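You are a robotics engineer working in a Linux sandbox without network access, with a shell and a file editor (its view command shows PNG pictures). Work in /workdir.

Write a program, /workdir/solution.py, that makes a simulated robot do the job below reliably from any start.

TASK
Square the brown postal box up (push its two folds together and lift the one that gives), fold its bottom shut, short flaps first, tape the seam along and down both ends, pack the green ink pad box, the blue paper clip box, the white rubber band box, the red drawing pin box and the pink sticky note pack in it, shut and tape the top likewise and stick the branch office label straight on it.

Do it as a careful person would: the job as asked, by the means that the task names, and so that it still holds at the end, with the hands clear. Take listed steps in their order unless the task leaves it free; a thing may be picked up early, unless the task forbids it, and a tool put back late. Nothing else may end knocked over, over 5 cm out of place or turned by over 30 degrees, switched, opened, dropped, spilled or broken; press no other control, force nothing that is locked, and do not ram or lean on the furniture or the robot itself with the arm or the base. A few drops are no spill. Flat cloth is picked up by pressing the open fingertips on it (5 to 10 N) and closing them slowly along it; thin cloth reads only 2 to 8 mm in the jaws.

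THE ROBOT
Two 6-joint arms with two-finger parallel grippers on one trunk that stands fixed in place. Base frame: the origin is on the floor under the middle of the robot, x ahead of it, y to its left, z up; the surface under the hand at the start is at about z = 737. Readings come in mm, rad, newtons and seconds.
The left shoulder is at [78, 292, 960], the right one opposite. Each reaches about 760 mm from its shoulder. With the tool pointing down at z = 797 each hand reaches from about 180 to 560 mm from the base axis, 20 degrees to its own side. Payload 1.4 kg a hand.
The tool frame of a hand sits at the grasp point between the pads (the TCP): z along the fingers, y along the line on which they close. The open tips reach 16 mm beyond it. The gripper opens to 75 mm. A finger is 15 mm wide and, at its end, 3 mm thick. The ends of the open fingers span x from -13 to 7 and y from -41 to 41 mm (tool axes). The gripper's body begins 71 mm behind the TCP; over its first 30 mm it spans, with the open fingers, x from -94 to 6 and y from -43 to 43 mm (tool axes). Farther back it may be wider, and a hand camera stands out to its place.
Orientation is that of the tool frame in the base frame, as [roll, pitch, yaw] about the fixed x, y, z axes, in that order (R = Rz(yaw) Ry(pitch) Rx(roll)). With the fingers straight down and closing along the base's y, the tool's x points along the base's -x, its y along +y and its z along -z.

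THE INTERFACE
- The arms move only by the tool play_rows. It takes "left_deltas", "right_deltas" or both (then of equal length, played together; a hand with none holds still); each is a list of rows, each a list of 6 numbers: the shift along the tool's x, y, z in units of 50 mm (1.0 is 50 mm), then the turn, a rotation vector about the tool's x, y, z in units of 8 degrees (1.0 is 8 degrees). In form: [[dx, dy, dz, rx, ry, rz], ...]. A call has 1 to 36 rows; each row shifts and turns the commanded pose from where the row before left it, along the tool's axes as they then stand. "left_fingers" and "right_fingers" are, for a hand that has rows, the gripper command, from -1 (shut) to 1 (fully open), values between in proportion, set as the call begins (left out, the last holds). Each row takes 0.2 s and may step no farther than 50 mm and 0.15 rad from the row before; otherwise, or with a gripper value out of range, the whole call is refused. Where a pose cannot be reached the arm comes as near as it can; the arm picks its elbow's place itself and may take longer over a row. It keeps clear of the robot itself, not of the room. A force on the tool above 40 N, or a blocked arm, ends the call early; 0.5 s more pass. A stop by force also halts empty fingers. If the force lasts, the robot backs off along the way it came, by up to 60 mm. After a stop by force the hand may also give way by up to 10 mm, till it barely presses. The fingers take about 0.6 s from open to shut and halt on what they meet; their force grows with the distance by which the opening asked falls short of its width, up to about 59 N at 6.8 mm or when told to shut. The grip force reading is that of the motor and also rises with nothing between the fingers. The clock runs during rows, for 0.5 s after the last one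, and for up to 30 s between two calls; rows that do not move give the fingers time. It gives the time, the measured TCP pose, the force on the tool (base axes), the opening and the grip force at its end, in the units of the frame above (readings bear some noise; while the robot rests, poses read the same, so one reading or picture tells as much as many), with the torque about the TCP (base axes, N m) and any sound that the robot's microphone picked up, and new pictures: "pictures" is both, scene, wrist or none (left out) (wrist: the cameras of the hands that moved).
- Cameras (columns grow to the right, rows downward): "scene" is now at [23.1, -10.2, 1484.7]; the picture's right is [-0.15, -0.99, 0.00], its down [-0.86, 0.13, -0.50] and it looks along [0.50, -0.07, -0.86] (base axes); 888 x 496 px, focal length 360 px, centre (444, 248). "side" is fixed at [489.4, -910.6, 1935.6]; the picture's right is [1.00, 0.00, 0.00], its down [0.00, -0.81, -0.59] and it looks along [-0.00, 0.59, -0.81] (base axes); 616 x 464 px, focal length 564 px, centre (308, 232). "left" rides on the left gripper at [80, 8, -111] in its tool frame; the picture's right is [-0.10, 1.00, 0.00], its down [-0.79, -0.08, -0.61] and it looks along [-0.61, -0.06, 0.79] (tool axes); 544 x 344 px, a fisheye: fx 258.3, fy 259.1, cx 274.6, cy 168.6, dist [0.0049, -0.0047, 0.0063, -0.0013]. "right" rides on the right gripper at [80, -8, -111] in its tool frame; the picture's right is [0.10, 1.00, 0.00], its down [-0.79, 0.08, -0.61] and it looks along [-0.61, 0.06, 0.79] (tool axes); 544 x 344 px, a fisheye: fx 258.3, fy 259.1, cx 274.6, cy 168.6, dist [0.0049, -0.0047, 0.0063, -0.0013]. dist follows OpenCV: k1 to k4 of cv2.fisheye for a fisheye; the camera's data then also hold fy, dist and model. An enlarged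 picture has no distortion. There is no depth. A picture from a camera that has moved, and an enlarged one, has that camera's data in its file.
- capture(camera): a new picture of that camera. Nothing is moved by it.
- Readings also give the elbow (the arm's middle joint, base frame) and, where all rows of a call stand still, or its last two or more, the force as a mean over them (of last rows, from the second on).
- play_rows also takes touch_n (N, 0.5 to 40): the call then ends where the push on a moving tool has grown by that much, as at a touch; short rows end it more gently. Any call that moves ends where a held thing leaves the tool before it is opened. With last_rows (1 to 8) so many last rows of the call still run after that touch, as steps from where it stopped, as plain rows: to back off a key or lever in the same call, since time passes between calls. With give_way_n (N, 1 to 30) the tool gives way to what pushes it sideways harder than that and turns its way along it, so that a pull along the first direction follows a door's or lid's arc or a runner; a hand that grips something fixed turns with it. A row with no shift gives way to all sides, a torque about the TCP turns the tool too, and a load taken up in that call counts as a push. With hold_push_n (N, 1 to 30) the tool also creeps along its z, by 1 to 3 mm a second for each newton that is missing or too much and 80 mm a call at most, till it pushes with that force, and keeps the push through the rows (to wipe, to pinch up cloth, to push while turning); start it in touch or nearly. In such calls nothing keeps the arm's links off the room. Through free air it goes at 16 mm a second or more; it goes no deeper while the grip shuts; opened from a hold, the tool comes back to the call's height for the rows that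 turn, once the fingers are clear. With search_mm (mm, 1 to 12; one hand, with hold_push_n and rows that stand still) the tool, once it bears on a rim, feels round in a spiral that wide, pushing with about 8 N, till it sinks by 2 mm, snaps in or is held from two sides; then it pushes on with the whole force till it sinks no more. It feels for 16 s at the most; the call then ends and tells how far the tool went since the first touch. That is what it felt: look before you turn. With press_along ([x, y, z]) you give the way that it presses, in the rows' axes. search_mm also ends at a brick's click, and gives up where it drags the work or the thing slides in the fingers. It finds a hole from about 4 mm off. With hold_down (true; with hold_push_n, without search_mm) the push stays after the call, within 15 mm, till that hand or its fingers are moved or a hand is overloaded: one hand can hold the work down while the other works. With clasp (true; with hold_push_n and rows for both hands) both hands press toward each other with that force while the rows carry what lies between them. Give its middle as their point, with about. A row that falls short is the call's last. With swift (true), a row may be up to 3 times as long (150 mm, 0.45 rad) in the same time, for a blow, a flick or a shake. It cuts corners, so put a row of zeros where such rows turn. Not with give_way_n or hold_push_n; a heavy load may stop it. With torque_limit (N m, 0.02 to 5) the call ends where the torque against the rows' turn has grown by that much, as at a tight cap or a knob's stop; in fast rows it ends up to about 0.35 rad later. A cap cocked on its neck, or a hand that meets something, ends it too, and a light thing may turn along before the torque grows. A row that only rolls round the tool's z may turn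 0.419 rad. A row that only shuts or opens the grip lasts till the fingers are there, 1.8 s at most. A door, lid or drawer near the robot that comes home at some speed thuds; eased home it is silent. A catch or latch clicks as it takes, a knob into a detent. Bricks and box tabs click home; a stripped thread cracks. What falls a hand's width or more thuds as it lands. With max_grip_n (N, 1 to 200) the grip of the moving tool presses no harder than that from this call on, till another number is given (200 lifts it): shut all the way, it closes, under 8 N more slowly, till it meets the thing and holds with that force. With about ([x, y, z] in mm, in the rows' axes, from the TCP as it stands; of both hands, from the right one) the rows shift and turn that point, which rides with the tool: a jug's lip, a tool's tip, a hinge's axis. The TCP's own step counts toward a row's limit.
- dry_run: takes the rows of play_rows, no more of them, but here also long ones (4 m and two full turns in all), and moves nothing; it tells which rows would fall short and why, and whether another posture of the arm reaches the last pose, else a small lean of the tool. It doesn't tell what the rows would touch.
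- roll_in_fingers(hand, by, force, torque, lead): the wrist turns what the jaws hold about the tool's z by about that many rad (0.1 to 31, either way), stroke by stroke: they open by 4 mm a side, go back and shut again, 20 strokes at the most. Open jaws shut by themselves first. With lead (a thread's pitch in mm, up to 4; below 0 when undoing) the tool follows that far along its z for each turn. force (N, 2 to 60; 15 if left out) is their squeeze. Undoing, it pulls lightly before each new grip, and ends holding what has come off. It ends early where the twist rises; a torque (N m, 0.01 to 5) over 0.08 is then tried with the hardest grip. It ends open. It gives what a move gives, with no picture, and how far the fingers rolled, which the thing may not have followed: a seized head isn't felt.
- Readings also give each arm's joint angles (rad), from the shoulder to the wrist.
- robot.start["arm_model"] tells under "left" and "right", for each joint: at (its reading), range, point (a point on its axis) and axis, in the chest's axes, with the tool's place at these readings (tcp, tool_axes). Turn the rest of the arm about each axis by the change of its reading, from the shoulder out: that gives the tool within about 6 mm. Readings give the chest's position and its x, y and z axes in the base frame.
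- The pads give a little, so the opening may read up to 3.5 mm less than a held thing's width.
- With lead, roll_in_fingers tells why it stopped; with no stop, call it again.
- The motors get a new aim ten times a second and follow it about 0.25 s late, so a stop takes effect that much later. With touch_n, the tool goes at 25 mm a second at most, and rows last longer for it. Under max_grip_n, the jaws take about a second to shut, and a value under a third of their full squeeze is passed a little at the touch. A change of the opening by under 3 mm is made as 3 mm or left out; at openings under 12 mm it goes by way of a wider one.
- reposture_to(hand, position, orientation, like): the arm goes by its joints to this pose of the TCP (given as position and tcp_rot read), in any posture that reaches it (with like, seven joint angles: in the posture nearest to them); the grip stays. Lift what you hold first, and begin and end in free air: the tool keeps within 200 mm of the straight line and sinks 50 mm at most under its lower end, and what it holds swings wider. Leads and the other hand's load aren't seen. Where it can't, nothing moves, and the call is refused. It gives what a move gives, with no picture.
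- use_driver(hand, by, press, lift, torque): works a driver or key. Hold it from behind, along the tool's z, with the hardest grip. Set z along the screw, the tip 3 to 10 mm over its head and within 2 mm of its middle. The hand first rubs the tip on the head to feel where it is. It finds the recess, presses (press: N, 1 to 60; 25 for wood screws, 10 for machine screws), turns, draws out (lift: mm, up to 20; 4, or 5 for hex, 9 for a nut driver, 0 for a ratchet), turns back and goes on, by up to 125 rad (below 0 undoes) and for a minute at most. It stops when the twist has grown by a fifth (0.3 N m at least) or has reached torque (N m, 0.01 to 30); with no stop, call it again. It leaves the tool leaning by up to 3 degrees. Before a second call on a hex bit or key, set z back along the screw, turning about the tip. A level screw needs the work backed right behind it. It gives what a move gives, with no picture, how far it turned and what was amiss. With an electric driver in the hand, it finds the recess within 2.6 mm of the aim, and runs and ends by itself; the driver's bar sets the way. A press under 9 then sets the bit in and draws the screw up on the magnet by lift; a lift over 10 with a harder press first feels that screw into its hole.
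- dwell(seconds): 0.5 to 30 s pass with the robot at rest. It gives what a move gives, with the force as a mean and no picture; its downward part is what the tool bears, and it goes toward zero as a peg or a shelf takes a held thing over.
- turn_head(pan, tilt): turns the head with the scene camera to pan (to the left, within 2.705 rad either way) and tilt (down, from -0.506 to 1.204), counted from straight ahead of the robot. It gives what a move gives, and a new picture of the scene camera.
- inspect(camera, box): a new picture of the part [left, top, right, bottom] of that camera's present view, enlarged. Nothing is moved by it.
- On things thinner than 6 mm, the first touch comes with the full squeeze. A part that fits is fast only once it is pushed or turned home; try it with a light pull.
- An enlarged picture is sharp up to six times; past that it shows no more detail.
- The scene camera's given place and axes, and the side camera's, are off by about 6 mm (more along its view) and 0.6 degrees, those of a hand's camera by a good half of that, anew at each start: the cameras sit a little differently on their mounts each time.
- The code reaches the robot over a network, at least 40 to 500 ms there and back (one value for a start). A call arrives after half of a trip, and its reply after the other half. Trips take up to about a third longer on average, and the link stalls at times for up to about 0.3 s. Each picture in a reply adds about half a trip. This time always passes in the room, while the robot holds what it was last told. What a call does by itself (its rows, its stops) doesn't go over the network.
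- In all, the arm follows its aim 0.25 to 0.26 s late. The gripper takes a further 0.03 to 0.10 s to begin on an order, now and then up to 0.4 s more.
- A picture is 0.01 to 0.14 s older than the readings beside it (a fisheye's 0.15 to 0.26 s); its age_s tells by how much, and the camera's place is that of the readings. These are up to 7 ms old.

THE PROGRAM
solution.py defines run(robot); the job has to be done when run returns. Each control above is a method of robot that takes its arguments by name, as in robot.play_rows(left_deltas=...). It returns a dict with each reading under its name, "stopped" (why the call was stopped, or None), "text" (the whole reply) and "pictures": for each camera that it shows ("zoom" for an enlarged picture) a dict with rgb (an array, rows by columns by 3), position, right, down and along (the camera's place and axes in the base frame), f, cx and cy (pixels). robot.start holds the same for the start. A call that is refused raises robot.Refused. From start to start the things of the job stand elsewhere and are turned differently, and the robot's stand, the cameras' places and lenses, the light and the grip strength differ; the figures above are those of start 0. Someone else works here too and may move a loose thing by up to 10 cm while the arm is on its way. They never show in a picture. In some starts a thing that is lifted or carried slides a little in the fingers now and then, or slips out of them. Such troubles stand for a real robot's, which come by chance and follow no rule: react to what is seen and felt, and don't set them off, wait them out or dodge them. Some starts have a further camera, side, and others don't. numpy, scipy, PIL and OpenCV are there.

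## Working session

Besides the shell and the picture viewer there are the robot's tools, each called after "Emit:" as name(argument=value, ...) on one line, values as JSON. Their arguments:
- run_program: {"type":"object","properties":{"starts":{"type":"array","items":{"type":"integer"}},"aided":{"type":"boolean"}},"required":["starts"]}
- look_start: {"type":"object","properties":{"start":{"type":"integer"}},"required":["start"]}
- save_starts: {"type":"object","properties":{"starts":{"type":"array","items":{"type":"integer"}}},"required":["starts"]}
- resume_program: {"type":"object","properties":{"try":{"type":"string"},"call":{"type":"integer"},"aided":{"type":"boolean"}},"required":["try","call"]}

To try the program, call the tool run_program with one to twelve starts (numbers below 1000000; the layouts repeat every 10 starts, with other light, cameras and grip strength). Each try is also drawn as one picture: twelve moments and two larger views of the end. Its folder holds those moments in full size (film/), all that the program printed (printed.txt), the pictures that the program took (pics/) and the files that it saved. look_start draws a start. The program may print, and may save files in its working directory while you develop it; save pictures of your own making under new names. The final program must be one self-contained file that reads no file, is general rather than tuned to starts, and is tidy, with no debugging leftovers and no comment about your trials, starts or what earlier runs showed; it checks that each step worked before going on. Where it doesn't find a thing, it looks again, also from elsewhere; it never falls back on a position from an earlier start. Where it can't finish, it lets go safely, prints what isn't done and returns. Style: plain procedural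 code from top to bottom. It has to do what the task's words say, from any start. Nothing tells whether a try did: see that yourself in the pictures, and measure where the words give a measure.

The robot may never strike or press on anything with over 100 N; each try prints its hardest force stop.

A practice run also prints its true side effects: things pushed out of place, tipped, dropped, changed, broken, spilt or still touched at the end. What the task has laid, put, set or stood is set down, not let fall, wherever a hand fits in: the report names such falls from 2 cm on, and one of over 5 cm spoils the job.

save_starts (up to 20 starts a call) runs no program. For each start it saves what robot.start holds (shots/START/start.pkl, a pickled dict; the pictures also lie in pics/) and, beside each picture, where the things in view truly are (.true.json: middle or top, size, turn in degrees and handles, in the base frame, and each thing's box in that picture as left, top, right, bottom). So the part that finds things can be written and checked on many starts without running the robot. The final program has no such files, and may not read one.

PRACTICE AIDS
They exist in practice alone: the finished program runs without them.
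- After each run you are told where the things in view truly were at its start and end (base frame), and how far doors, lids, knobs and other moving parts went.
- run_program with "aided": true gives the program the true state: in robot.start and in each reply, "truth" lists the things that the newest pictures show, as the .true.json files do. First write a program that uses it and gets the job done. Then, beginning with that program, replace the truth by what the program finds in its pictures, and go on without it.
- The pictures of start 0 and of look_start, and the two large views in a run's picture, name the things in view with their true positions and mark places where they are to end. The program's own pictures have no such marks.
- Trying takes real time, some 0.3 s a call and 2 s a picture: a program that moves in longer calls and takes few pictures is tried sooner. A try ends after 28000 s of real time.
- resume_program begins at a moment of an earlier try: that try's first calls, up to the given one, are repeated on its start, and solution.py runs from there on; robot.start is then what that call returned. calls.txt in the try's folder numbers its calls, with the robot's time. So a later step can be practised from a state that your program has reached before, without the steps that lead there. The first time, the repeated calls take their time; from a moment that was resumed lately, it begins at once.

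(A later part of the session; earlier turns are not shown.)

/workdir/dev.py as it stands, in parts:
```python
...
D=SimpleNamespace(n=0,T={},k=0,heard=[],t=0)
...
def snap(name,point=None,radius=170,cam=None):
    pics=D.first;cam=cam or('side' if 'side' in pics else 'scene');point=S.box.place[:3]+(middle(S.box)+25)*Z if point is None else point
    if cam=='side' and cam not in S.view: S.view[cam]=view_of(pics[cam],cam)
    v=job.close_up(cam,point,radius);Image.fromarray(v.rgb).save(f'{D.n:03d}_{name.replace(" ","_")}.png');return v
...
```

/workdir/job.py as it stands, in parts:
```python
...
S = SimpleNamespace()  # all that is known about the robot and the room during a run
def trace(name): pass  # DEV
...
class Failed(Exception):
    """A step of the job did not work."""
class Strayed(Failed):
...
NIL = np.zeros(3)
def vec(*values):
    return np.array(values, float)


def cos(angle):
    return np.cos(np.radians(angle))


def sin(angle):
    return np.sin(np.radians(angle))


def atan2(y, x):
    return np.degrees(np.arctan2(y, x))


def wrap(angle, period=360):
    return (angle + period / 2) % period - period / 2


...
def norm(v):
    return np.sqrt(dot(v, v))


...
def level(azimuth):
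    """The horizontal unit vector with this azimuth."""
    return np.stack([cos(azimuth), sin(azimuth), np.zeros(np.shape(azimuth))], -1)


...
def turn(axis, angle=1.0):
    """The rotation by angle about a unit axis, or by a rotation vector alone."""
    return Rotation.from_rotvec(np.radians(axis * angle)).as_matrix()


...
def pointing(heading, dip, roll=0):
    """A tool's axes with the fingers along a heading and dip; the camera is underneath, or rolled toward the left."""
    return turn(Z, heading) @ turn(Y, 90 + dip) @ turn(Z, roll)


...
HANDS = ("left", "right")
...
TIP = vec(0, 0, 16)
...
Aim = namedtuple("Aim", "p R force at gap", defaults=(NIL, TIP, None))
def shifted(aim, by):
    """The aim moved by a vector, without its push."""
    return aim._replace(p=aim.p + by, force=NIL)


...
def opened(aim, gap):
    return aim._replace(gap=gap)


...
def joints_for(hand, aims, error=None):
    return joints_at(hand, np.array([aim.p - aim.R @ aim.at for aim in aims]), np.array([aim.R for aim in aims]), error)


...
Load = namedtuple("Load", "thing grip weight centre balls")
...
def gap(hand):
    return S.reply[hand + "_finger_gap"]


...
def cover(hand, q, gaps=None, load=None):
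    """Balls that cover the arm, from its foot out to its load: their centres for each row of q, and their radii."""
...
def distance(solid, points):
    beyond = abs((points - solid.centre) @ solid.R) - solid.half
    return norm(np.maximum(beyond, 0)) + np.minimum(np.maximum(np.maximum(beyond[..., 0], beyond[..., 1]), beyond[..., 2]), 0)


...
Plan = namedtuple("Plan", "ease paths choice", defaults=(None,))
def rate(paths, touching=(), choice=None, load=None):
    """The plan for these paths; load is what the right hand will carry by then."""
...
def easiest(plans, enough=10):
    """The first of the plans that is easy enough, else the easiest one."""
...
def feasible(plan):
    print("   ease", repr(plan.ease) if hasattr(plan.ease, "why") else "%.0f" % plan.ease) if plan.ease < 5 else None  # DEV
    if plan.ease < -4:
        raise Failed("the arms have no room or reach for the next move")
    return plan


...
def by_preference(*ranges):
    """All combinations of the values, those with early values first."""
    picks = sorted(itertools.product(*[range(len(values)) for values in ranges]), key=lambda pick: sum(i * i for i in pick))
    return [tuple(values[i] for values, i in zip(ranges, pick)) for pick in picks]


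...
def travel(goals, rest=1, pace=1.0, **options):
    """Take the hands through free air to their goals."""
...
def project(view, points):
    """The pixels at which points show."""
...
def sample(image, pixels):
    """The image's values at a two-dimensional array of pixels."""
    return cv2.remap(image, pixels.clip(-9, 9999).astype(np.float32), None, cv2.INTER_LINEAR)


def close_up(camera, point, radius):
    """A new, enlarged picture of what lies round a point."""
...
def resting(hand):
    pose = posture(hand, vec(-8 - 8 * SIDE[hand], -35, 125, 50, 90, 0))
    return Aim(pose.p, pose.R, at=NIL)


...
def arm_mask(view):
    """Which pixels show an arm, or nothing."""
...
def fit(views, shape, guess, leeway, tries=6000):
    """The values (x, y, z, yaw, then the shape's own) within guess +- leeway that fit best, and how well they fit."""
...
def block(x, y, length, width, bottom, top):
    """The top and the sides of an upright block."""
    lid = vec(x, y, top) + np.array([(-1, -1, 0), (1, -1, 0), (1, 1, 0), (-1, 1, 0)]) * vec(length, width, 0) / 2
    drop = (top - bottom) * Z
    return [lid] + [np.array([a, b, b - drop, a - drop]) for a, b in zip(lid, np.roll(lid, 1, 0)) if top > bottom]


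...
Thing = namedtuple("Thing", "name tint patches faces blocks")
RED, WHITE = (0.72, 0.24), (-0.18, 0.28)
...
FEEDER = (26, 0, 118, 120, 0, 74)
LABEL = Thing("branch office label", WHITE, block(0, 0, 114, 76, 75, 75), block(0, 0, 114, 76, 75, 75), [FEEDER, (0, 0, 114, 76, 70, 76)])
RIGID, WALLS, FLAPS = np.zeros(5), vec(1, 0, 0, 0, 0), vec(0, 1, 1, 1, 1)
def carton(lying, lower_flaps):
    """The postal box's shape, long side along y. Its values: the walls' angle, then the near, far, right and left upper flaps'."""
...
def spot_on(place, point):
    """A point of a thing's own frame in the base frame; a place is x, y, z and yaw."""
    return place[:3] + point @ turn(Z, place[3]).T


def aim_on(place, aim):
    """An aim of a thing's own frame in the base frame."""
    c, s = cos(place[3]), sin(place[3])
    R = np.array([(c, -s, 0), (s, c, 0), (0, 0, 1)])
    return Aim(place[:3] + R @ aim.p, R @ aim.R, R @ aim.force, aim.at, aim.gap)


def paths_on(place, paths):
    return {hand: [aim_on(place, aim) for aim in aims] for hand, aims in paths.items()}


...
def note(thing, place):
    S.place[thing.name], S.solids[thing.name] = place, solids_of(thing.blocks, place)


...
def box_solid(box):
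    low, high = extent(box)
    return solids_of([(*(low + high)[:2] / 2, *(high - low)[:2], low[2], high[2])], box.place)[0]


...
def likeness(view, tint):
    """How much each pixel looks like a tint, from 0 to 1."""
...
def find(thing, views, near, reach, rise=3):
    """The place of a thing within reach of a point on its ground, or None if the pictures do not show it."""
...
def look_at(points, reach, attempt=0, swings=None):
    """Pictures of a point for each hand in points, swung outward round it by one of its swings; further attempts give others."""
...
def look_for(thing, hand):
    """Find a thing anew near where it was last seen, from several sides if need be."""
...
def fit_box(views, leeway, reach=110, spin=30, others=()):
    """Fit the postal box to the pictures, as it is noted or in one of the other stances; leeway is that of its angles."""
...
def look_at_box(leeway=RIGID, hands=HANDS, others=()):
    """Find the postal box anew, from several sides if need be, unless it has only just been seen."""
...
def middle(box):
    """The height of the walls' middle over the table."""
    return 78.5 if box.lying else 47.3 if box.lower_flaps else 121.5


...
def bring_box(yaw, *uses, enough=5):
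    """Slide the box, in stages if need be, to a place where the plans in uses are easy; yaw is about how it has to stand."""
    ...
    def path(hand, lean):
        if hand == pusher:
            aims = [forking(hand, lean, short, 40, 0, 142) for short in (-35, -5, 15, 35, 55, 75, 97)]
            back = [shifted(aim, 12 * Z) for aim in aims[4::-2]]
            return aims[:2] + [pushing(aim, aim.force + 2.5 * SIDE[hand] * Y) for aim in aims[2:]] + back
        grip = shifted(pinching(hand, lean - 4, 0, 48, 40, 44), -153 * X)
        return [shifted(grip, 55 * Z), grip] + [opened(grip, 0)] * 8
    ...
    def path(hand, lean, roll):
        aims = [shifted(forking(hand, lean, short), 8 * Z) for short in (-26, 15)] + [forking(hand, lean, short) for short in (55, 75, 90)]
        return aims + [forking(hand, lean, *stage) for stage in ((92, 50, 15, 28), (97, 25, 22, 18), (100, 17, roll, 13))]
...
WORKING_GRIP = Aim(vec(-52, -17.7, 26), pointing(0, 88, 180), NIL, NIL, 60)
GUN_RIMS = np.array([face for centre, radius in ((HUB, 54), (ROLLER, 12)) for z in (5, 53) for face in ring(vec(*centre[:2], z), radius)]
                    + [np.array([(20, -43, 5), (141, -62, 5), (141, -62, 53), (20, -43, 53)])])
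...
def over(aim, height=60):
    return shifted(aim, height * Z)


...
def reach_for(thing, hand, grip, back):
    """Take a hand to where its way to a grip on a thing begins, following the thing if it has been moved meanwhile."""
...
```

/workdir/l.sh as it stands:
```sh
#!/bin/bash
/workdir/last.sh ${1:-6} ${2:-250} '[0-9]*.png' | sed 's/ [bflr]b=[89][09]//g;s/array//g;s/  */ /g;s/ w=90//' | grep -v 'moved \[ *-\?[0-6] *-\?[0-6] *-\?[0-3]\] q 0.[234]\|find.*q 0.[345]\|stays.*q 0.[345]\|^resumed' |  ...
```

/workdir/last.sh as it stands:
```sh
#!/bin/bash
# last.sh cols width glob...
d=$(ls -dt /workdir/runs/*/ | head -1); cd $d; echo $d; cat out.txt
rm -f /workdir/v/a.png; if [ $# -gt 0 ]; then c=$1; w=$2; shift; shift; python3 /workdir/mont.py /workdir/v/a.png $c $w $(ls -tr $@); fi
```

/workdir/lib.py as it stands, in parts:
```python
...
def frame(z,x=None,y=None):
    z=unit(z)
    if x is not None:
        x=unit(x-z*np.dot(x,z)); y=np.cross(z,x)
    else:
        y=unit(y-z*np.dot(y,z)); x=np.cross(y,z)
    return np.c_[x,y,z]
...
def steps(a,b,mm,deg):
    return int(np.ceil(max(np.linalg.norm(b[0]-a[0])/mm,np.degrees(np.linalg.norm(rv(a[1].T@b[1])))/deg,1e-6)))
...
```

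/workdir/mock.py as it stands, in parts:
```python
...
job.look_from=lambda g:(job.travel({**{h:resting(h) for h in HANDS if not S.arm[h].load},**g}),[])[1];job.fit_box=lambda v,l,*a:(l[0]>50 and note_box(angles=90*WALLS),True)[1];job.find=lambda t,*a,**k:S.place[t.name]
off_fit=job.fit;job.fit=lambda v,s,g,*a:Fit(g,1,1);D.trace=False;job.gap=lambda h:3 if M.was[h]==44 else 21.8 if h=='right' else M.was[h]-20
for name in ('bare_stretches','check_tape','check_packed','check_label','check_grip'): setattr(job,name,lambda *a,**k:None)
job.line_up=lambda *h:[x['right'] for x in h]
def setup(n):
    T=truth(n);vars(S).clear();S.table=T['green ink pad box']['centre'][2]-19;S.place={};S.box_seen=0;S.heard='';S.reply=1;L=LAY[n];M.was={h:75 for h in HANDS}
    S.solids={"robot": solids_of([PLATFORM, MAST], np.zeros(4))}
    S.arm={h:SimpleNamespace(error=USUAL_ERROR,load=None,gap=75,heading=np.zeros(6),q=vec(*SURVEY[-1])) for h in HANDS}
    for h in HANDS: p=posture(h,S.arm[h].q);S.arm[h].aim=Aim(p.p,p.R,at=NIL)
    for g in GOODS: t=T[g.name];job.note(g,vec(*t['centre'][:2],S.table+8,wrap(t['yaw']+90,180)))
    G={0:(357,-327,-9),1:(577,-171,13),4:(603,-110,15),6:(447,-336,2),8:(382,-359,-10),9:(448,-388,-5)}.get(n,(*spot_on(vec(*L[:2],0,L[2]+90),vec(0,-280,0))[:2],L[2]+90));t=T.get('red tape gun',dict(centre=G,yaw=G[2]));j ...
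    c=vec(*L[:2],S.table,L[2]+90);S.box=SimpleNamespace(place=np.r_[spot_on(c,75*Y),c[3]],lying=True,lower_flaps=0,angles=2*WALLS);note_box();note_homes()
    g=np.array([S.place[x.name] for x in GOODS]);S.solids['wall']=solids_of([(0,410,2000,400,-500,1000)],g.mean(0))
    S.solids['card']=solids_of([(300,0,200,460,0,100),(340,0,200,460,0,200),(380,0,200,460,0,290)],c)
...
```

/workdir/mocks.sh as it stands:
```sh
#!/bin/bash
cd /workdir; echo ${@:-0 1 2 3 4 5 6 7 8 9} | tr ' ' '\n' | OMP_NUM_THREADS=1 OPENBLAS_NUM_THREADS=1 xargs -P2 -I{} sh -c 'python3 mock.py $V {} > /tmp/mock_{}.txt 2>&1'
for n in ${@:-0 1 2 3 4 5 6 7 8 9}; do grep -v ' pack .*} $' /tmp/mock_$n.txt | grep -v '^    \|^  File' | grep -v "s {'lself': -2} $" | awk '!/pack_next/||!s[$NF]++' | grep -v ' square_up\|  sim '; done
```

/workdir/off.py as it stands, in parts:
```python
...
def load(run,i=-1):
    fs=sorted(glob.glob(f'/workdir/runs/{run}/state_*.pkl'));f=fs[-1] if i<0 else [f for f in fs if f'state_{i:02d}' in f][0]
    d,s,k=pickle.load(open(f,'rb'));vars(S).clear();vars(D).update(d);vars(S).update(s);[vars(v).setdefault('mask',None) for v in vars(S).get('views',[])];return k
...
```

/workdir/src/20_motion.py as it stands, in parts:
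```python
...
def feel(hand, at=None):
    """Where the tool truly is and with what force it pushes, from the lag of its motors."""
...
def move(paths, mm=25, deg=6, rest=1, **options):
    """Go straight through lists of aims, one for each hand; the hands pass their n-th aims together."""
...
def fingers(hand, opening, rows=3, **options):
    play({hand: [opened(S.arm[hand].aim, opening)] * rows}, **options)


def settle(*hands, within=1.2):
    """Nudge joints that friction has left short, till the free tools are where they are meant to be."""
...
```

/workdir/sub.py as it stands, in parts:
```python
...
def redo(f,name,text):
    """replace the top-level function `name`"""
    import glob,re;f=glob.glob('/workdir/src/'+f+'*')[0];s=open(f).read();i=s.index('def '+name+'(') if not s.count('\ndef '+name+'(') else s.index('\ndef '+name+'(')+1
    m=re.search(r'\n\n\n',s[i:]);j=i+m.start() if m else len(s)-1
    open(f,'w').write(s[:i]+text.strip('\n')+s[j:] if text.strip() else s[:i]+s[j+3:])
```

View /workdir/v/a.png

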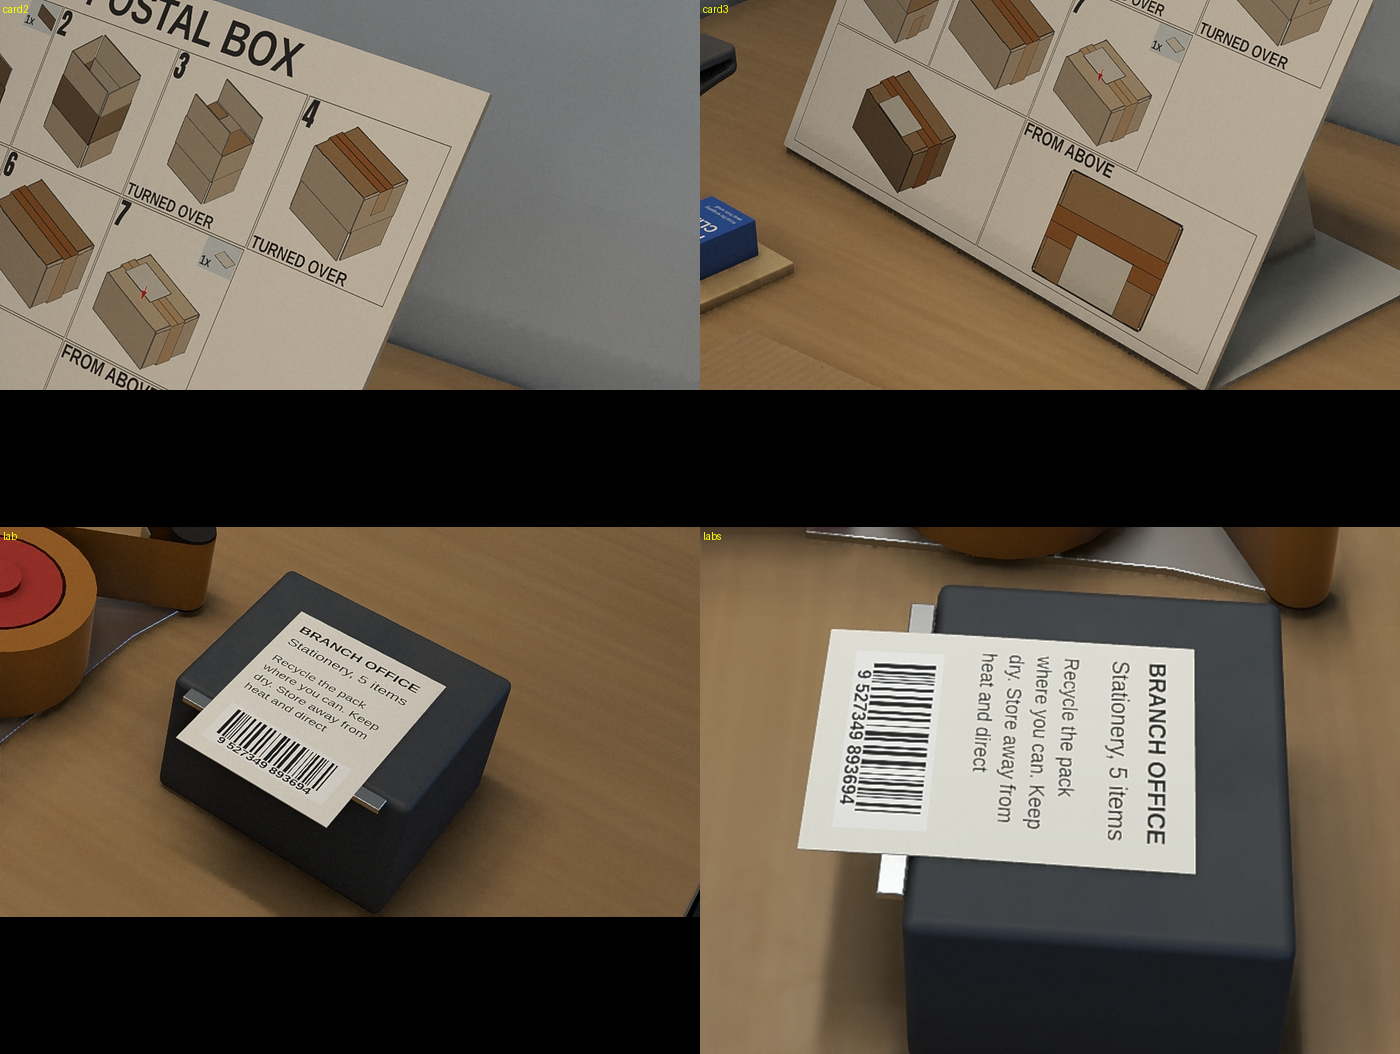

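```bash
cd /workdir && cat > src/80_label.py <<'EOF'
# ---------------------------------------------------------------- labelling
# Aims are in the label's frame. It is taken by the end that overhangs its feeder.

LABEL_HEIGHT = 75


def label_grip(heading, dip, roll):
    return Aim(vec(-39 - 10 * abs(sin(heading)), 0, LABEL_HEIGHT - 1), turn(Y, dip) @ pointing(heading, 0, roll), NIL, TIP - 3 * X, 30)


def peeling(grip):
    return [shifted(grip, vec(-40, 0, 12)), grip] + [opened(shifted(grip, vec(x, 0, z)), 0) for x, z in ((0, 0), (0, 25), (-10, 60), (-20, 130))]


def laying(grip):
    return [opened(shifted(grip, vec(x, 0, z)), 0) for x, z in ((10, 110), (10, 45), (3, 25), (0, 12))]


def plan_labelling(box):
    """Its choice is the grip on the label, the label's place on the far flap and the way the left hand presses it."""
    def plan(way, *style):
        grip, place = label_grip(*style), np.r_[spot_on(box.place, vec(32, 0, 95 - LABEL_HEIGHT)), box.place[3] + way]
        pick = rate(paths_on(S.place[LABEL.name], {"right": peeling(grip)}), (LABEL.name,))
        put = rate(paths_on(place, {"right": laying(grip)}), ("box",))
        if min(pick.ease, put.ease) < -4:
            return Plan(min(pick.ease, put.ease), {})
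        presses = (Aim(spot_on(place, vec(35, 0, LABEL_HEIGHT)), pointing(heading, dip), -6 * Z, TIP, 0)
                   for heading, dip in by_preference((-60, -30, -90, 0, -120), (60, 45, 30)))
        press = easiest(rate({"left": [aim], "right": put.paths["right"][-1:]}, ("box",), aim) for aim in presses)
        return Plan(min(pick.ease, put.ease, press.ease), {}, (grip, place, press.choice, way, style))
    return easiest(itertools.starmap(plan, by_preference((90, -90), (0, -15, 15, -30, 30), (24, 32), (90, -90))))


def stick_label():
    look_for(LABEL, "right")
    look_at_box()
    bring_box(S.box.place[3], plan_labelling)
EOF
./ed <<'EOF'
EOF
cat > exp.py <<'EOF'
from dev import *
def lab(name,p=None):
    p=feel('right',TIP+30*Z).p if p is None else p
    snap(name,p,110);t=D.T.get(LABEL.name,{});print(D.n,name,t.get('n'),t.get('centre'),t.get('yaw'),t.get('tilt'),t.get('foot_top_z'),'gap',gap('right'),'F',feel('right').force,feel('right').p-S.arm['right'].aim.p)
def test():
    stick_label()
    P=plan_labelling(S.box);grip,place,press,*r=P.choice;print(P.ease,r,place)
    A=[aim_on(S.place[LABEL.name],a) for a in peeling(grip)]
    travel({'right':A[0],'left':resting('left')});move({'right':A[1:2]},mm=10);settle('right');lab('at')
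    fingers('right',0,rows=5,max_grip_n=200);lab('shut')
    for a in A[3:]: move({'right':[a]},mm=7);lab('peel')
    B=[aim_on(place,a) for a in laying(grip)]
    travel({'right':B[0]},pace=.7);lab('over')
    for a in B[1:]: move({'right':[a]},mm=7);lab('lay')
    travel({'left':over(press,50)});move({'left':[over(press,0),press]},mm=8);lab('press')
    c=spot_on(place,75*Z)
    fingers('right',10);lab('open',c)
    for k in(15,35,60): move({'right':[opened(shifted(B[-1],-k*level(place[3])),10)]},mm=5);lab('out',c)
    move({'left':[over(press,0),over(press,60)]});travel({h:resting(h) for h in HANDS});lab('end',c)
def setup(steps):
    D.patience=0;D.trace=False
    return steps[:23]+[('t',test)]
EOF
```

```text
(no output)
```

Emit:
resume_program(try="093_start3", call=463, aided=true)

```text
start 3: the program ran to its end; ended at 1373 s after 41 calls; force stops 0; side effects: none; picture: runs/097_start3/film.png
truly, at the start (base frame, mm): green ink pad box middle [517.0, 435.0, 769.0], turned -92.0 degrees; brown postal box inside top [455.0, 153.0, 828.0], turned -102.0 degrees; blue paper clip box middle [407.0, 438.0, 771.0], turned -92.0 degrees; white rubber band box middle [582.0, 343.0, 773.0], turned -92.0 degrees; red drawing pin box middle [400.0, 348.0, 772.0], turned -92.0 degrees; pink sticky note pack middle [488.0, 345.0, 774.0], turned -92.0 degrees; branch office label middle [406.0, -366.0, 825.0], turned -100.0 degrees; brown postal box back bottom flap middle [381.0, 16.0, 761.0], turned to 0.0 degrees (shut 90.0, open 0.0); brown postal box right bottom flap middle [377.0, -19.0, 754.0], turned to -0.0 degrees (shut 90.0, open 0.0); brown postal box back wall middle [463.0, -2.0, 761.0], turned to 178.0 degrees (shut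 90.0, open 0.0); brown postal box right wall middle [455.0, -36.0, 754.0], turned to 2.0 degrees (shut 90.0, open 0.0); brown postal box front bottom flap middle [412.0, 163.0, 752.0], turned to 0.0 degrees (shut 90.0, open 0.0); brown postal box left bottom flap middle [423.0, 196.0, 758.0], turned to 0.0 degrees (shut 90.0, open 0.0); brown postal box left wall middle [501.0, 179.0, 758.0], turned to 2.0 degrees (shut 90.0, open 0.0); brown postal box back top flap middle [545.0, -19.0, 761.0], turned to 0.0 degrees (shut 90.0, open 0.0); brown postal box right top flap middle [534.0, -52.0, 754.0], turned to -0.0 degrees (shut 90.0, open 0.0)
truly, at the end (base frame, mm): brown postal box middle [498.0, 168.0, 797.0], turned -18.0 degrees; green ink pad box middle [533.0, 104.0, 798.0], turned -108.0 degrees; brown postal box inside top [474.0, 95.0, 758.0], turned -18.0 degrees; blue paper clip box middle [464.0, 63.0, 768.0], turned -107.0 degrees; white rubber band box middle [541.0, 111.0, 772.0], turned -106.0 degrees; red drawing pin box middle [469.0, 132.0, 770.0], turned -107.0 degrees; pink sticky note pack middle [527.0, 44.0, 773.0], turned -107.0 degrees; branch office label middle [486.0, 127.0, 845.0], turned -108.0 degrees; brown postal box left top flap middle [405.0, 117.0, 839.0], turned to 89.9 degrees (shut 90.0, open 0.0); brown postal box left wall middle [368.0, 129.0, 797.0], turned to 89.4 degrees (shut 90.0, open 0.0); brown postal box front top flap middle [486.0, 132.0, 843.0], turned to 89.7 degrees (shut 90.0, open 0.0); label feeder middle [515.0, -400.0, 787.0], turned -149.0 degrees; brown postal box left bottom flap middle [405.0, 117.0, 755.0], turned to 89.7 degrees (shut 90.0, open 0.0); brown postal box back top flap middle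 [463.0, 58.0, 843.0], turned to 90.2 degrees (shut 90.0, open 0.0); red tape gun middle [463.0, -209.0, 779.0], turned -2.0 degrees; goods board middle [494.0, 390.0, 754.0], turned -92.0 degrees
truly, parts that move: brown postal box back bottom flap turns from 90 (shut) to 0 (open) degrees: 0 at the start, -14.2 to 90.3 on the way, 90 at the end; brown postal box right bottom flap turns from 90 (shut) to 0 (open) degrees: -0 at the start, -0 to 109.2 on the way, 89.7 at the end; brown postal box back wall turns from 90 (shut) to 0 (open) degrees: 178 at the start, 45 to 178 on the way, 90.6 at the end; brown postal box right wall turns from 90 (shut) to 0 (open) degrees: 2 at the start, 2 to 135 on the way, 89.4 at the end; brown postal box front bottom flap turns from 90 (shut) to 0 (open) degrees: 0 at the start, -1.3 to 90.3 on the way, 90 at the end; brown postal box left bottom flap turns from 90 (shut) to 0 (open) degrees: 0 at the start, 0 to 110.4 on the way, 89.7 at the end; brown postal box left wall turns from 90 (shut) to 0 (open) degrees: 2 at the start, 2 to 135 on the way, 89.4 at the end; brown postal box back top flap turns from 90 (shut) to 0 (open) degrees: 0 at the start, -3.9 to 90.3 on the way, 90.2 at the end
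```

```bash
cd /workdir && ./l.sh 5 310
```

```text
/workdir/runs/097_start3/
== 23 test call 463 t 1297.9
15.17431619520265 [-90, (15, 24, -90)] [487.4 125.6 768.1 -18.2]
474 at 474 [502.0, -378.0, 825.0] -149.0 0 [824.0, 826.0] gap 29.9 F [ 1.9 -2.1 0. ] [-0. 1.1 -1.4]
476 shut 476 [503.0, -379.0, 833.0] -149.0 2 [825.0, 841.0] gap 0.2 F [ 3.3 -2.9 -2.9] [ 0.2 -1. 12.8]
478 peel 478 [497.0, -381.0, 838.0] -149.0 12 [825.0, 851.0] gap 0.2 F [ 2.2 -2. -1.3] [-4.2 -2.3 -3.9]
480 peel 480 [492.0, -361.0, 855.0] -149.0 35 [825.0, 885.0] gap 0.2 F [ 0.6 -1.1 -0.5] [-0.1 2.7 -3.2]
482 peel 482 [486.0, -350.0, 922.0] -149.0 38 [890.0, 955.0] gap 0.2 F [ 0.9 -1.3 -0.4] [ 0.3 3.4 -3.9]
484 over 484 [482.0, 131.0, 924.0] -108.0 37 [892.0, 957.0] gap 0.2 F [ 1.1 -0.1 0.3] [-2.4 6.2 -2.4]
486 lay 486 [486.0, 129.0, 870.0] -108.0 27 [845.0, 895.0] gap 0.2 F [1.5 0.3 0.3] [-3.2 4.6 0.4]
488 lay 488 [488.0, 127.0, 860.0] -108.0 15 [845.0, 874.0] gap 0.2 F [0.2 0.4 0.9] [0.7 2.6 0.4]
490 lay 490 [487.0, 127.0, 853.0] -108.0 1 [845.0, 862.0] gap 0.2 F [0. 0.6 1.1] [2.2 2.9 0.5]
493 press 493 [487.0, 127.0, 853.0] -108.0 0 [845.0, 861.0] gap 0.2 F [0.1 0.6 0.9] [ 1.8 2.6 -0.1]
495 open 495 [486.0, 127.0, 851.0] -108.0 0 [845.0, 857.0] gap 10.1 F [-0. 0.5 0.5] [2.2 2.5 0.5]
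497 out 497 [485.0, 127.0, 845.0] -108.0 0 [845.0, 846.0] gap 10.1 F [0.2 0.2 0.3] [ 0.6 2.4 -1.5]
499 out 499 [485.0, 127.0, 845.0] -108.0 0 [845.0, 846.0] gap 10.1 F [-0.1 0.1 0.4] [1. 3.8 0.9]
501 out 501 [485.0, 127.0, 845.0] -108.0 0 [845.0, 846.0] gap 10.1 F [-0.1 0.2 0.6] [ 1.1 3.5 -1.3]
504 end 504 [486.0, 127.0, 845.0] -108.0 0 [845.0, 846.0] gap 10.1 F [-0.3 -0.4 -0.6] [0.6 4.2 1.5]
== end call 503 t 1372.5
heard 163:rrrr 164:r 169:rrr 170:snap 429:rrsnaprrr 430:r 435:rrrsnapr 436:rsnap
```

View /workdir/v/a.png

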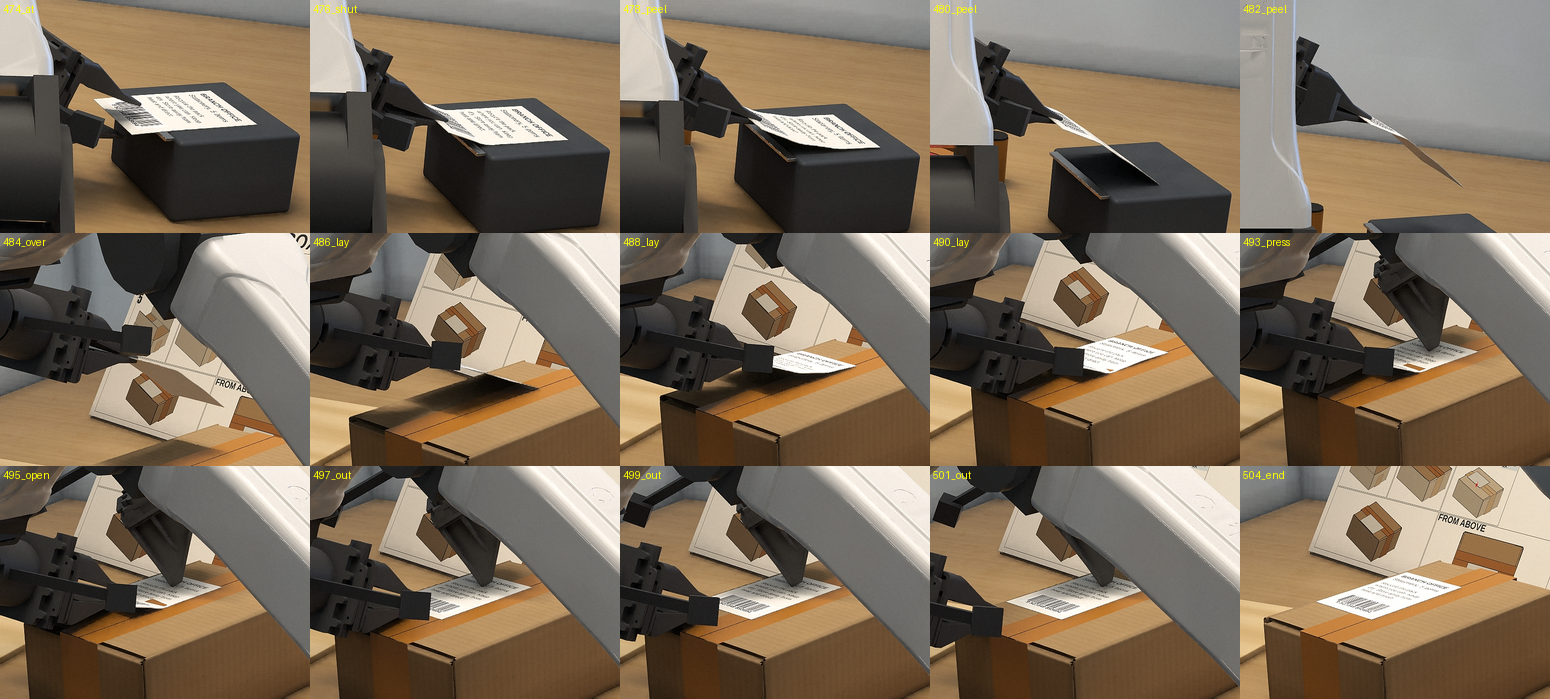

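```bash
cd /workdir && cat > src/80_label.py <<'EOF'
# ---------------------------------------------------------------- labelling
# Aims are in the label's frame. It is taken by the end that overhangs its feeder.

def label_grip(heading, dip, roll):
    return Aim(vec(-41 - 10 * abs(sin(heading)), 0, LABEL_HEIGHT + 1), turn(Y, dip) @ pointing(heading, 0, roll), NIL, TIP - 3 * X, 30)


def peeling(grip):
    return [shifted(grip, vec(-40, 0, 12)), grip] + [opened(shifted(grip, vec(x, 0, z)), 0) for x, z in ((0, 25), (-10, 60), (-20, 130))]


def laying(grip):
    """The label's free end comes down first; the fingers then slide off the other end."""
    down = [opened(shifted(grip, vec(x, 0, z)), 0) for x, z in ((12, 95), (11, 45), (3, 24), (0, 11))]
    return down + [opened(shifted(grip, vec(x, 0, z)), 10) for x, z in ((0, 11), (-40, 11), (-60, 50))]


def hanging_label(grip):
    """The label's two halves as they droop from the fingers, in the tool's frame."""
    slopes = atan2(-grip.R[2, 2], grip.R[0, 2]) + vec(8, 21)[:, None]
    spine = np.cumsum([NIL, *(57 - grip.p[0]) / 2 * (cos(slopes) * X - sin(slopes) * Z)], 0)
    return np.array([(a - 38 * Y, b - 38 * Y, b + 38 * Y, a + 38 * Y) for a, b in zip(spine, spine[1:])]) @ grip.R + grip.at


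def rubbing(place, tool):
    """Shut fingertips press the label's free end down, then rub all over it."""
    spots = [(35, 8), (-49, 8), (-49, 27), (49, 27), (49, -9), (-49, -9), (-49, -27), (49, -27), (49, 8)]
    return [Aim(spot_on(place, vec(x, y, LABEL_HEIGHT + 1)), tool, -6 * Z, TIP + 5 * X, 0) for x, y in spots]


def plan_labelling(box):
    """The label goes lengthwise on the far flap; the choice is the grip on it and its place."""
    def plan(way, *style):
        grip, place = label_grip(*style), np.r_[spot_on(box.place, vec(31, 0, 95 - LABEL_HEIGHT)), box.place[3] + way]
        pick = rate(paths_on(S.place[LABEL.name], {"right": peeling(grip)}), (LABEL.name, "box"))
        put = rate(paths_on(place, {"right": laying(grip)}), ("box",))
        if min(pick.ease, put.ease) < -4:
            return Plan(min(pick.ease, put.ease), {})
        rubs = (rubbing(place, pointing(*pose)) for pose in by_preference((-60, -30, -90, 0, -120, 30), (55, 42, 30)))
        rub = easiest(rate({"left": aims, "right": put.paths["right"][3:4] + [resting("right")] * (len(aims) - 1)}, ("box",)) for aims in rubs)
        return Plan(min(pick.ease, put.ease, rub.ease, room_beside(box, pick.paths)), {**rub.paths, **put.paths}, (grip, place))
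    styles = by_preference((0, -15, 15, -30, 30, -42, 42), (24, 32), (90, -90))
    return easiest(plan(way, *style) for style in styles for way in (90, -90))


def take_label(grip):
    reach_for(LABEL, "right", grip, peeling(grip)[0].p - grip.p + 45 * Z)
    way = [aim_on(S.place[LABEL.name], aim) for aim in peeling(grip)]
    move({"right": way[:2]}, mm=10)
    settle("right")
    fingers("right", 0, rows=5, max_grip_n=200)
    move({"right": way[2:]}, mm=8)


def lay_label():
    look_for(LABEL, "right")
    look_at_box()
    bring_box(S.box.place[3], plan_labelling)
    _, paths, (grip, place) = feasible(plan_labelling(S.box))
    take_label(grip)
    faces, arm, pressing = hanging_label(grip), S.arm["right"], paths["left"][0]
    arm.load = Load(LABEL, grip, 0, NIL, np.pad(faces[:, 1:3].reshape(-1, 3), ((0, 0), (0, 1)), constant_values=15))
    travel({"right": paths["right"][0]}, pace=0.7)
    tool = feel("right", NIL)
    blank = tool.p + (0.8 * faces[:, 1:3] + 0.2 * faces.mean((0, 1))).reshape(-1, 3) @ tool.R.T
    views = look_at({"left": blank.mean(0)}, 220) + [close_up("scene", blank.mean(0), 130)]
    values, _, quality = seat_in_jaws(views, faces, vec(6, 6, 6, 20))
    print("   label seat", values[4:], "q %.2f white %.2f" % (quality, whiteness(views, blank)))  # DEV
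    trace("label")  # DEV
    arm.load = None
    if whiteness(views, blank) < 0.3:
        raise Failed("the label is not in the fingers")
    way = [reseated(aim, values[4:] * (quality > 0.25 and abs(values[7]) > 2)) for aim in paths["right"]]
    move({"right": way[:4]}, mm=7)
    travel({"left": over(pressing, 50)}, rest=0)
    move({"left": [over(pressing, 0), pressing]}, mm=10)
    S.place[LABEL.name], S.rubbing = place, pressing.R
    move({"right": way[4:5]}, rest=2)
    move({"right": way[5:]}, mm=7)
    travel({"right": resting("right")})


def whiteness(views, points):
    """How much these points look like the label's paper, in the view that shows them best."""
    return max(sample(cv2.dilate(np.float32(likeness(view, WHITE) * ~arm_mask(view)), np.ones((7, 7))), project(view, points[None])).mean() for view in views)


def stick_label():
    if S.rubbing is None:
        lay_label()
    strokes = rubbing(S.place[LABEL.name], S.rubbing)
    if norm(S.arm["left"].aim.p - strokes[0].p) > 1:
        travel({"left": over(strokes[0], 50), "right": resting("right")})
    move({"left": [over(strokes[0], 0), *strokes, over(strokes[-1], 0), over(strokes[-1], 50)]}, mm=10)
    centre = spot_on(S.place[LABEL.name], LABEL_HEIGHT * Z)
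    views = look_at({hand: centre for hand in HANDS}, 300) + [close_up("scene", centre, 200)]
    place = find(LABEL, views, S.place[LABEL.name][:3], 60) if fit_box(views, RIGID, 40, 15) else None
    trace("labelled")  # DEV
    if place is None or abs(wrap(place[3] - S.box.place[3], 90)) > 5:
        raise Failed("the label is not seen to lie straight on the box")
EOF
./ed <<'EOF'
sub('55','''FEEDER = (26, 0, 118, 120, 0, 74)
LABEL = Thing("branch office label", WHITE, block(0, 0, 114, 76, 75, 75), block(0, 0, 114, 76, 75, 75), [FEEDER, (0, 0, 114, 76, 70, 76)])
''','''LABEL_HEIGHT, FEEDER = 75, (26, 0, 118, 120, 0, 74)
LABEL_FACES = block(0, 0, 114, 76, LABEL_HEIGHT, LABEL_HEIGHT)
LABEL = Thing("branch office label", WHITE, LABEL_FACES, LABEL_FACES, [FEEDER, (0, 0, 114, 76, 70, 76)])
''')
sub('55','''    aims = {hand: [resting(hand)] for hand in HANDS if hand not in points}''','''    aims = {hand: [S.arm[hand].aim if S.arm[hand].load else resting(hand)] for hand in HANDS if hand not in points}''')
sub('55','''        if place is not None:
            return note(thing, place)
''','''        if place is not None:
            if thing is LABEL:  # which end overhangs is told by how it lay before
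                place[3] = last[3] + wrap(place[3] - last[3], 180)
            return note(thing, place)
''')
sub('75','''        centres, radii = cover("left", joints_for("left", pick.paths["left"])[0], [grip.gap])
        return put._replace(ease=min(put.ease + 3, pick.ease + 9, (distance(box_solid(box), centres) - radii).min()))
''','''        return put._replace(ease=min(put.ease + 3, pick.ease + 9, room_beside(box, pick.paths)))
''')
sub('75','''def plan_packing(''','''def room_beside(box, paths):
    """The least room between the box and an arm on its path."""
    (hand, aims), = paths.items()
    centres, radii = cover(hand, joints_for(hand, aims)[0], [aim.gap for aim in aims])
    return (distance(box_solid(box), centres) - radii).min()


def plan_packing(''')
redo('70','line_up','''def seat_in_jaws(views, faces, leeway):
    """Fit what the right hand holds, given in the tool's frame. The last four values tell how it has slid and pivoted."""
    tool = feel("right", NIL)

    def held(seats):
        return tool.p + (faces @ turn(Y, -seats[:, 3:])[:, None] + seats[:, None, None, :3]) @ tool.R.T
    return fit(views, held, np.zeros(8), np.r_[np.zeros(4), leeway], 1500)


def reseated(aim, seat, most=20):
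    """The aim that takes a held thing to the same place although it has slid and pivoted; the hand turns by most at the most."""
    return aim._replace(R=aim.R @ turn(Y, -np.clip(seat[3], -most, most)), at=turn(Y, seat[3]) @ aim.at + seat[:3])


def line_up(*halves):
    """The gun pivots a little in the jaws and the box sways under the left hand; see both, and bend the stroke to them."""
    expected = S.box.place + vec(0, 0, middle(S.box) - 47.3, 0)
    views = [close_up("scene", spot_on(expected, vec(0, -70, 130)), 170)]
    place = fit(views, carton(False, 90), np.r_[expected, 90 * (WALLS + FLAPS)], np.r_[12, 12, 1, 4, RIGID], 600).values[:4]
    sway = np.r_[place[:3] - turn(Z, place[3] - expected[3]) @ expected[:3], place[3] - expected[3]]
    values, _, quality = seat_in_jaws(views, (GUN_RIMS - WORKING_GRIP.p) @ WORKING_GRIP.R, vec(10, 5, 5, 15))
    print("   line up", (place - expected), values[4:], "q %.2f" % quality)  # DEV
    return [[aim_on(sway, reseated(aim, values[4:] * (quality > 0.15), 6)) for aim in half["right"]] for half in halves]
''')
sub('90','S.place, S.box_seen, S.heard = {}, None, ""','S.place, S.box_seen, S.heard, S.rubbing = {}, None, "", None')
sub('90','''            S.place[arm.load.thing.name], arm.load = np.r_[now.p[:2], S.table, 0], None
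''','''            if arm.load.thing is not LABEL:
                S.place[arm.load.thing.name] = np.r_[now.p[:2], S.table, 0]
            arm.load = None
''')
EOF
cat > final.py <<'EOF'
"""job.py without its DEV lines -> final.txt"""
import re
L=[l for l in open('/workdir/job.py') if '# DEV' not in l]
open('/workdir/final_solution.py','w').write(''.join(L));compile(''.join(L),'x','exec');print(len(L),'lines')
EOF
grep -n 'DEV' src/60_square.py; sed -i "s/S.heard='';/S.heard='';S.rubbing=None;/" dev.py mock.py; sed -i "s/^def setup(n):/job.whiteness=lambda *a:1\ndef setup(n):/" mock.py; time ./mocks.sh
```

```text
64:    print("   rise", np.array(list(rise.values())))  # DEV
78:    print("   offset", offset, "span %.1f" % span(), feel("right").p - contact["right"].p, feel("left").p - contact["left"].p)  # DEV
83:        print("   height %.1f diagonal %.1f span %.1f" % (height, diagonal, span()), feel("right").p - S.arm["right"].aim.p, feel("right").force)  # DEV
94:    trace("35")  # DEV
95:    move(part(paths, 5, 8), mm=14); trace("80")  # DEV
96:    move(part(paths, 8, 9), mm=14); trace("98")  # DEV
99:    trace("alone")  # DEV
101:    trace("over")  # DEV
L 0 [417. -60. 736.  -9.]
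  6 fold_far_flap [-64  57  16] 0s  FAILED the far flap is not  @ 
L 1 [568. 119. 744.  25.]
  5 fold_near_flap [-123  -41  -18] 1s {'rq3': -10} 
  6 fold_far_flap [-123  -41  -18] 0s  FAILED the far flap is not  @ 
L 2 [469. 143. 748.  14.]
  5 fold_near_flap [-66 -73 -14] 1s {'rq3': -10} 
  6 fold_far_flap [-66 -73 -14] 0s  FAILED the far flap is not  @ 
L 3 [478.  71. 750. -12.]
  5 fold_near_flap [-56 -67   4] 1s {'rq3': -10} 
  6 fold_far_flap [-56 -67   4] 0s  FAILED the far flap is not  @ 
L 4 [556. 168. 730.  10.]
  5 fold_near_flap [-108  -73    1] 1s {'rq3': -10} 
  6 fold_far_flap [-108  -73    1] 0s  FAILED the far flap is not  @ 
L 5 [402.  53. 732.   7.]
  6 fold_far_flap [-31  12   6] 0s  FAILED the far flap is not  @ 
L 6 [457. -46. 742.   3.]
  6 fold_far_flap [-64  57   7] 0s  FAILED the far flap is not  @ 
L 7 [441. -59. 730. -15.]
  6 fold_far_flap [-11  -7   3] 0s  FAILED the far flap is not  @ 
L 8 [458. -89. 734. -21.]
  6 fold_far_flap [-35  15   9] 0s  FAILED the far flap is not  @ 
L 9 [ 481. -118.  739.   -4.]
  6 fold_far_flap [-64  57   5] 0s  FAILED the far flap is not  @ 
real	0m33.686s
user	1m2.570s
sys	0m2.992s
```

```bash
cd /workdir && sed -i "s/M.was\[h\]==44/M.was[h] in(44,36)/" mock.py; sed -n '/^== 7/,$p' runs/079_start0/out.txt | grep -v 'box \[' | cut -c1-200 | head -12; grep -n 'PLATFORM, MAST =' runs/079_start0/job.txt; time ./mocks.sh
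```

```text
== 7 tape_seam call 185 t 485.4
   find tape  [ 362.2 -335.3  735.9  -16.4] m 0.77 q 0.30
   stays [-1.2 -0.3 -0.8 -0.1] q 0.35
   gun gap 21.9
   find tape  [ 282.4 -373.   736.9   42.1] m 0.70 q 0.24
   stays [ 0.1 -2.2 -2.9 -0.7] q 0.33
205 TEXT ["right hand out of reach, approached as far as the arm can: row 2 (row 2: the arm would meet the robot's body; short by 13.0 mm and 0.0 rad)"]
Trouble with taping the bottom: an arm did not follow its aim.
206   in tape_seam take_gun move play
207 trouble [-5.2  4.8  0.4] yaw-0.5 w=87 bb=47 lb=88 |
   find tape  [ 280.8 -372.1  737.2   39.8] m 0.70 q 0.24
   stays [ 1.7 -2.9 -3.   1.7] q 0.28
1908:PLATFORM, MAST = (-36, 0, 400, 850, 0, 850), (-10, 0, 90, 90, 0, 1500)
L 0 [417. -60. 736.  -9.]
  23 stick_label [-2  3 13] 5s {'r:branch': -4} 4rq6-@0
L 1 [568. 119. 744.  25.]
  5 fold_near_flap [-123  -41  -18] 1s {'rq3': -10} 
  8 tape_seam [-91 -28  48] 2s {'rq3': -10} 
  16 crease_short_flap [-86 -33 -24] 4s {'r:box': -6} 
  18 fold_near_flap [-86 -33 -24] 1s {'rq3': -10} 
  20 turn_for_taping [ -17 -103   36] 3s  4r:tap@1
  23 stick_label [ -17 -103   36] 3s {'r:branch': -5} 
L 2 [469. 143. 748.  14.]
  5 fold_near_flap [-66 -73 -14] 1s {'rq3': -10} 
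  9 overturn [ 26 -79   4] 9s  4lq5-@11
  16 crease_short_flap [ 26 -79 -17] 3s {'l:box': -21} 
  18 fold_near_flap [ 26 -79 -17] 1s {'r:branch': -11, 'rq3': -7} 
  23 stick_label [-34 -25  62] 5s  FAILED the arms have no roo @lay_label,bring_box,next_stage -9l:rob@3
L 3 [478.  71. 750. -12.]
  5 fold_near_flap [-56 -67   4] 1s {'rq3': -10} 
  20 turn_for_taping [-44  72  93] 8s  4rq6+@1
  23 stick_label [-44  72  93] 6s  FAILED the arms have no roo @lay_label,bring_box,next_stage -22r:car@10
L 4 [556. 168. 730.  10.]
  5 fold_near_flap [-108  -73    1] 1s {'rq3': -10} 
  7 turn_for_taping [-46 -76  54] 12s  3edge
  16 crease_short_flap [-63 -91  -3] 5s {'l:box': -63} 
  18 fold_near_flap [-63 -91  -3] 1s {'rq3': -6} 
  23 stick_label [-23 -95  51] 1s {'r:branch': -6} 
L 5 [402.  53. 732.   7.]
  7 turn_for_taping [ 19 -85  61] 9s  4lq5-@3 4rq3+@4
  23 stick_label [ 30 -97  37] 1s {'r:branch': -6} 
L 6 [457. -46. 742.   3.]
  16 crease_short_flap [-64  57   7] 1s  3l:rob@0
  17 crease_short_flap [-64  57   7] 0s  3l:rob@0
  18 fold_near_flap [-64  57   7] 1s  3l:rob@0
  23 stick_label [-5 -3 43] 2s {'r:branch': -6} 4rreach@6
L 7 [441. -59. 730. -15.]
  8 tape_seam [ 0  0 62] 2s {'r:robot': -6} 
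  10 set_for_packing [-35   6  19] 1s  3lreach@1
  11 pack_next [-35   6  19] 0s  3lreach@1
  14 pack_next [-35   6  19] 0s  4lreach@2
  22 put_gun_home [-23 -22  56] 0s {'r:robot': -6} 
  23 stick_label [-15 -34  85] 5s  FAILED the arms have no roo @lay_label,bring_box,next_stage -11l:rob@10
L 8 [458. -89. 734. -21.]
  20 turn_for_taping [-38   6  61] 5s  3tape
  23 stick_label [-25 -16  90] 5s  FAILED the arms have no roo @lay_label,bring_box,next_stage -15l:rob@7
L 9 [ 481. -118.  739.   -4.]
  16 crease_short_flap [-4 20 -3] 1s {'l:box': -22} 
  23 stick_label [-23 -17  37] 3s {'r:branch': -6} 
real	3m2.669s
user	5m24.103s
sys	0m10.371s
```

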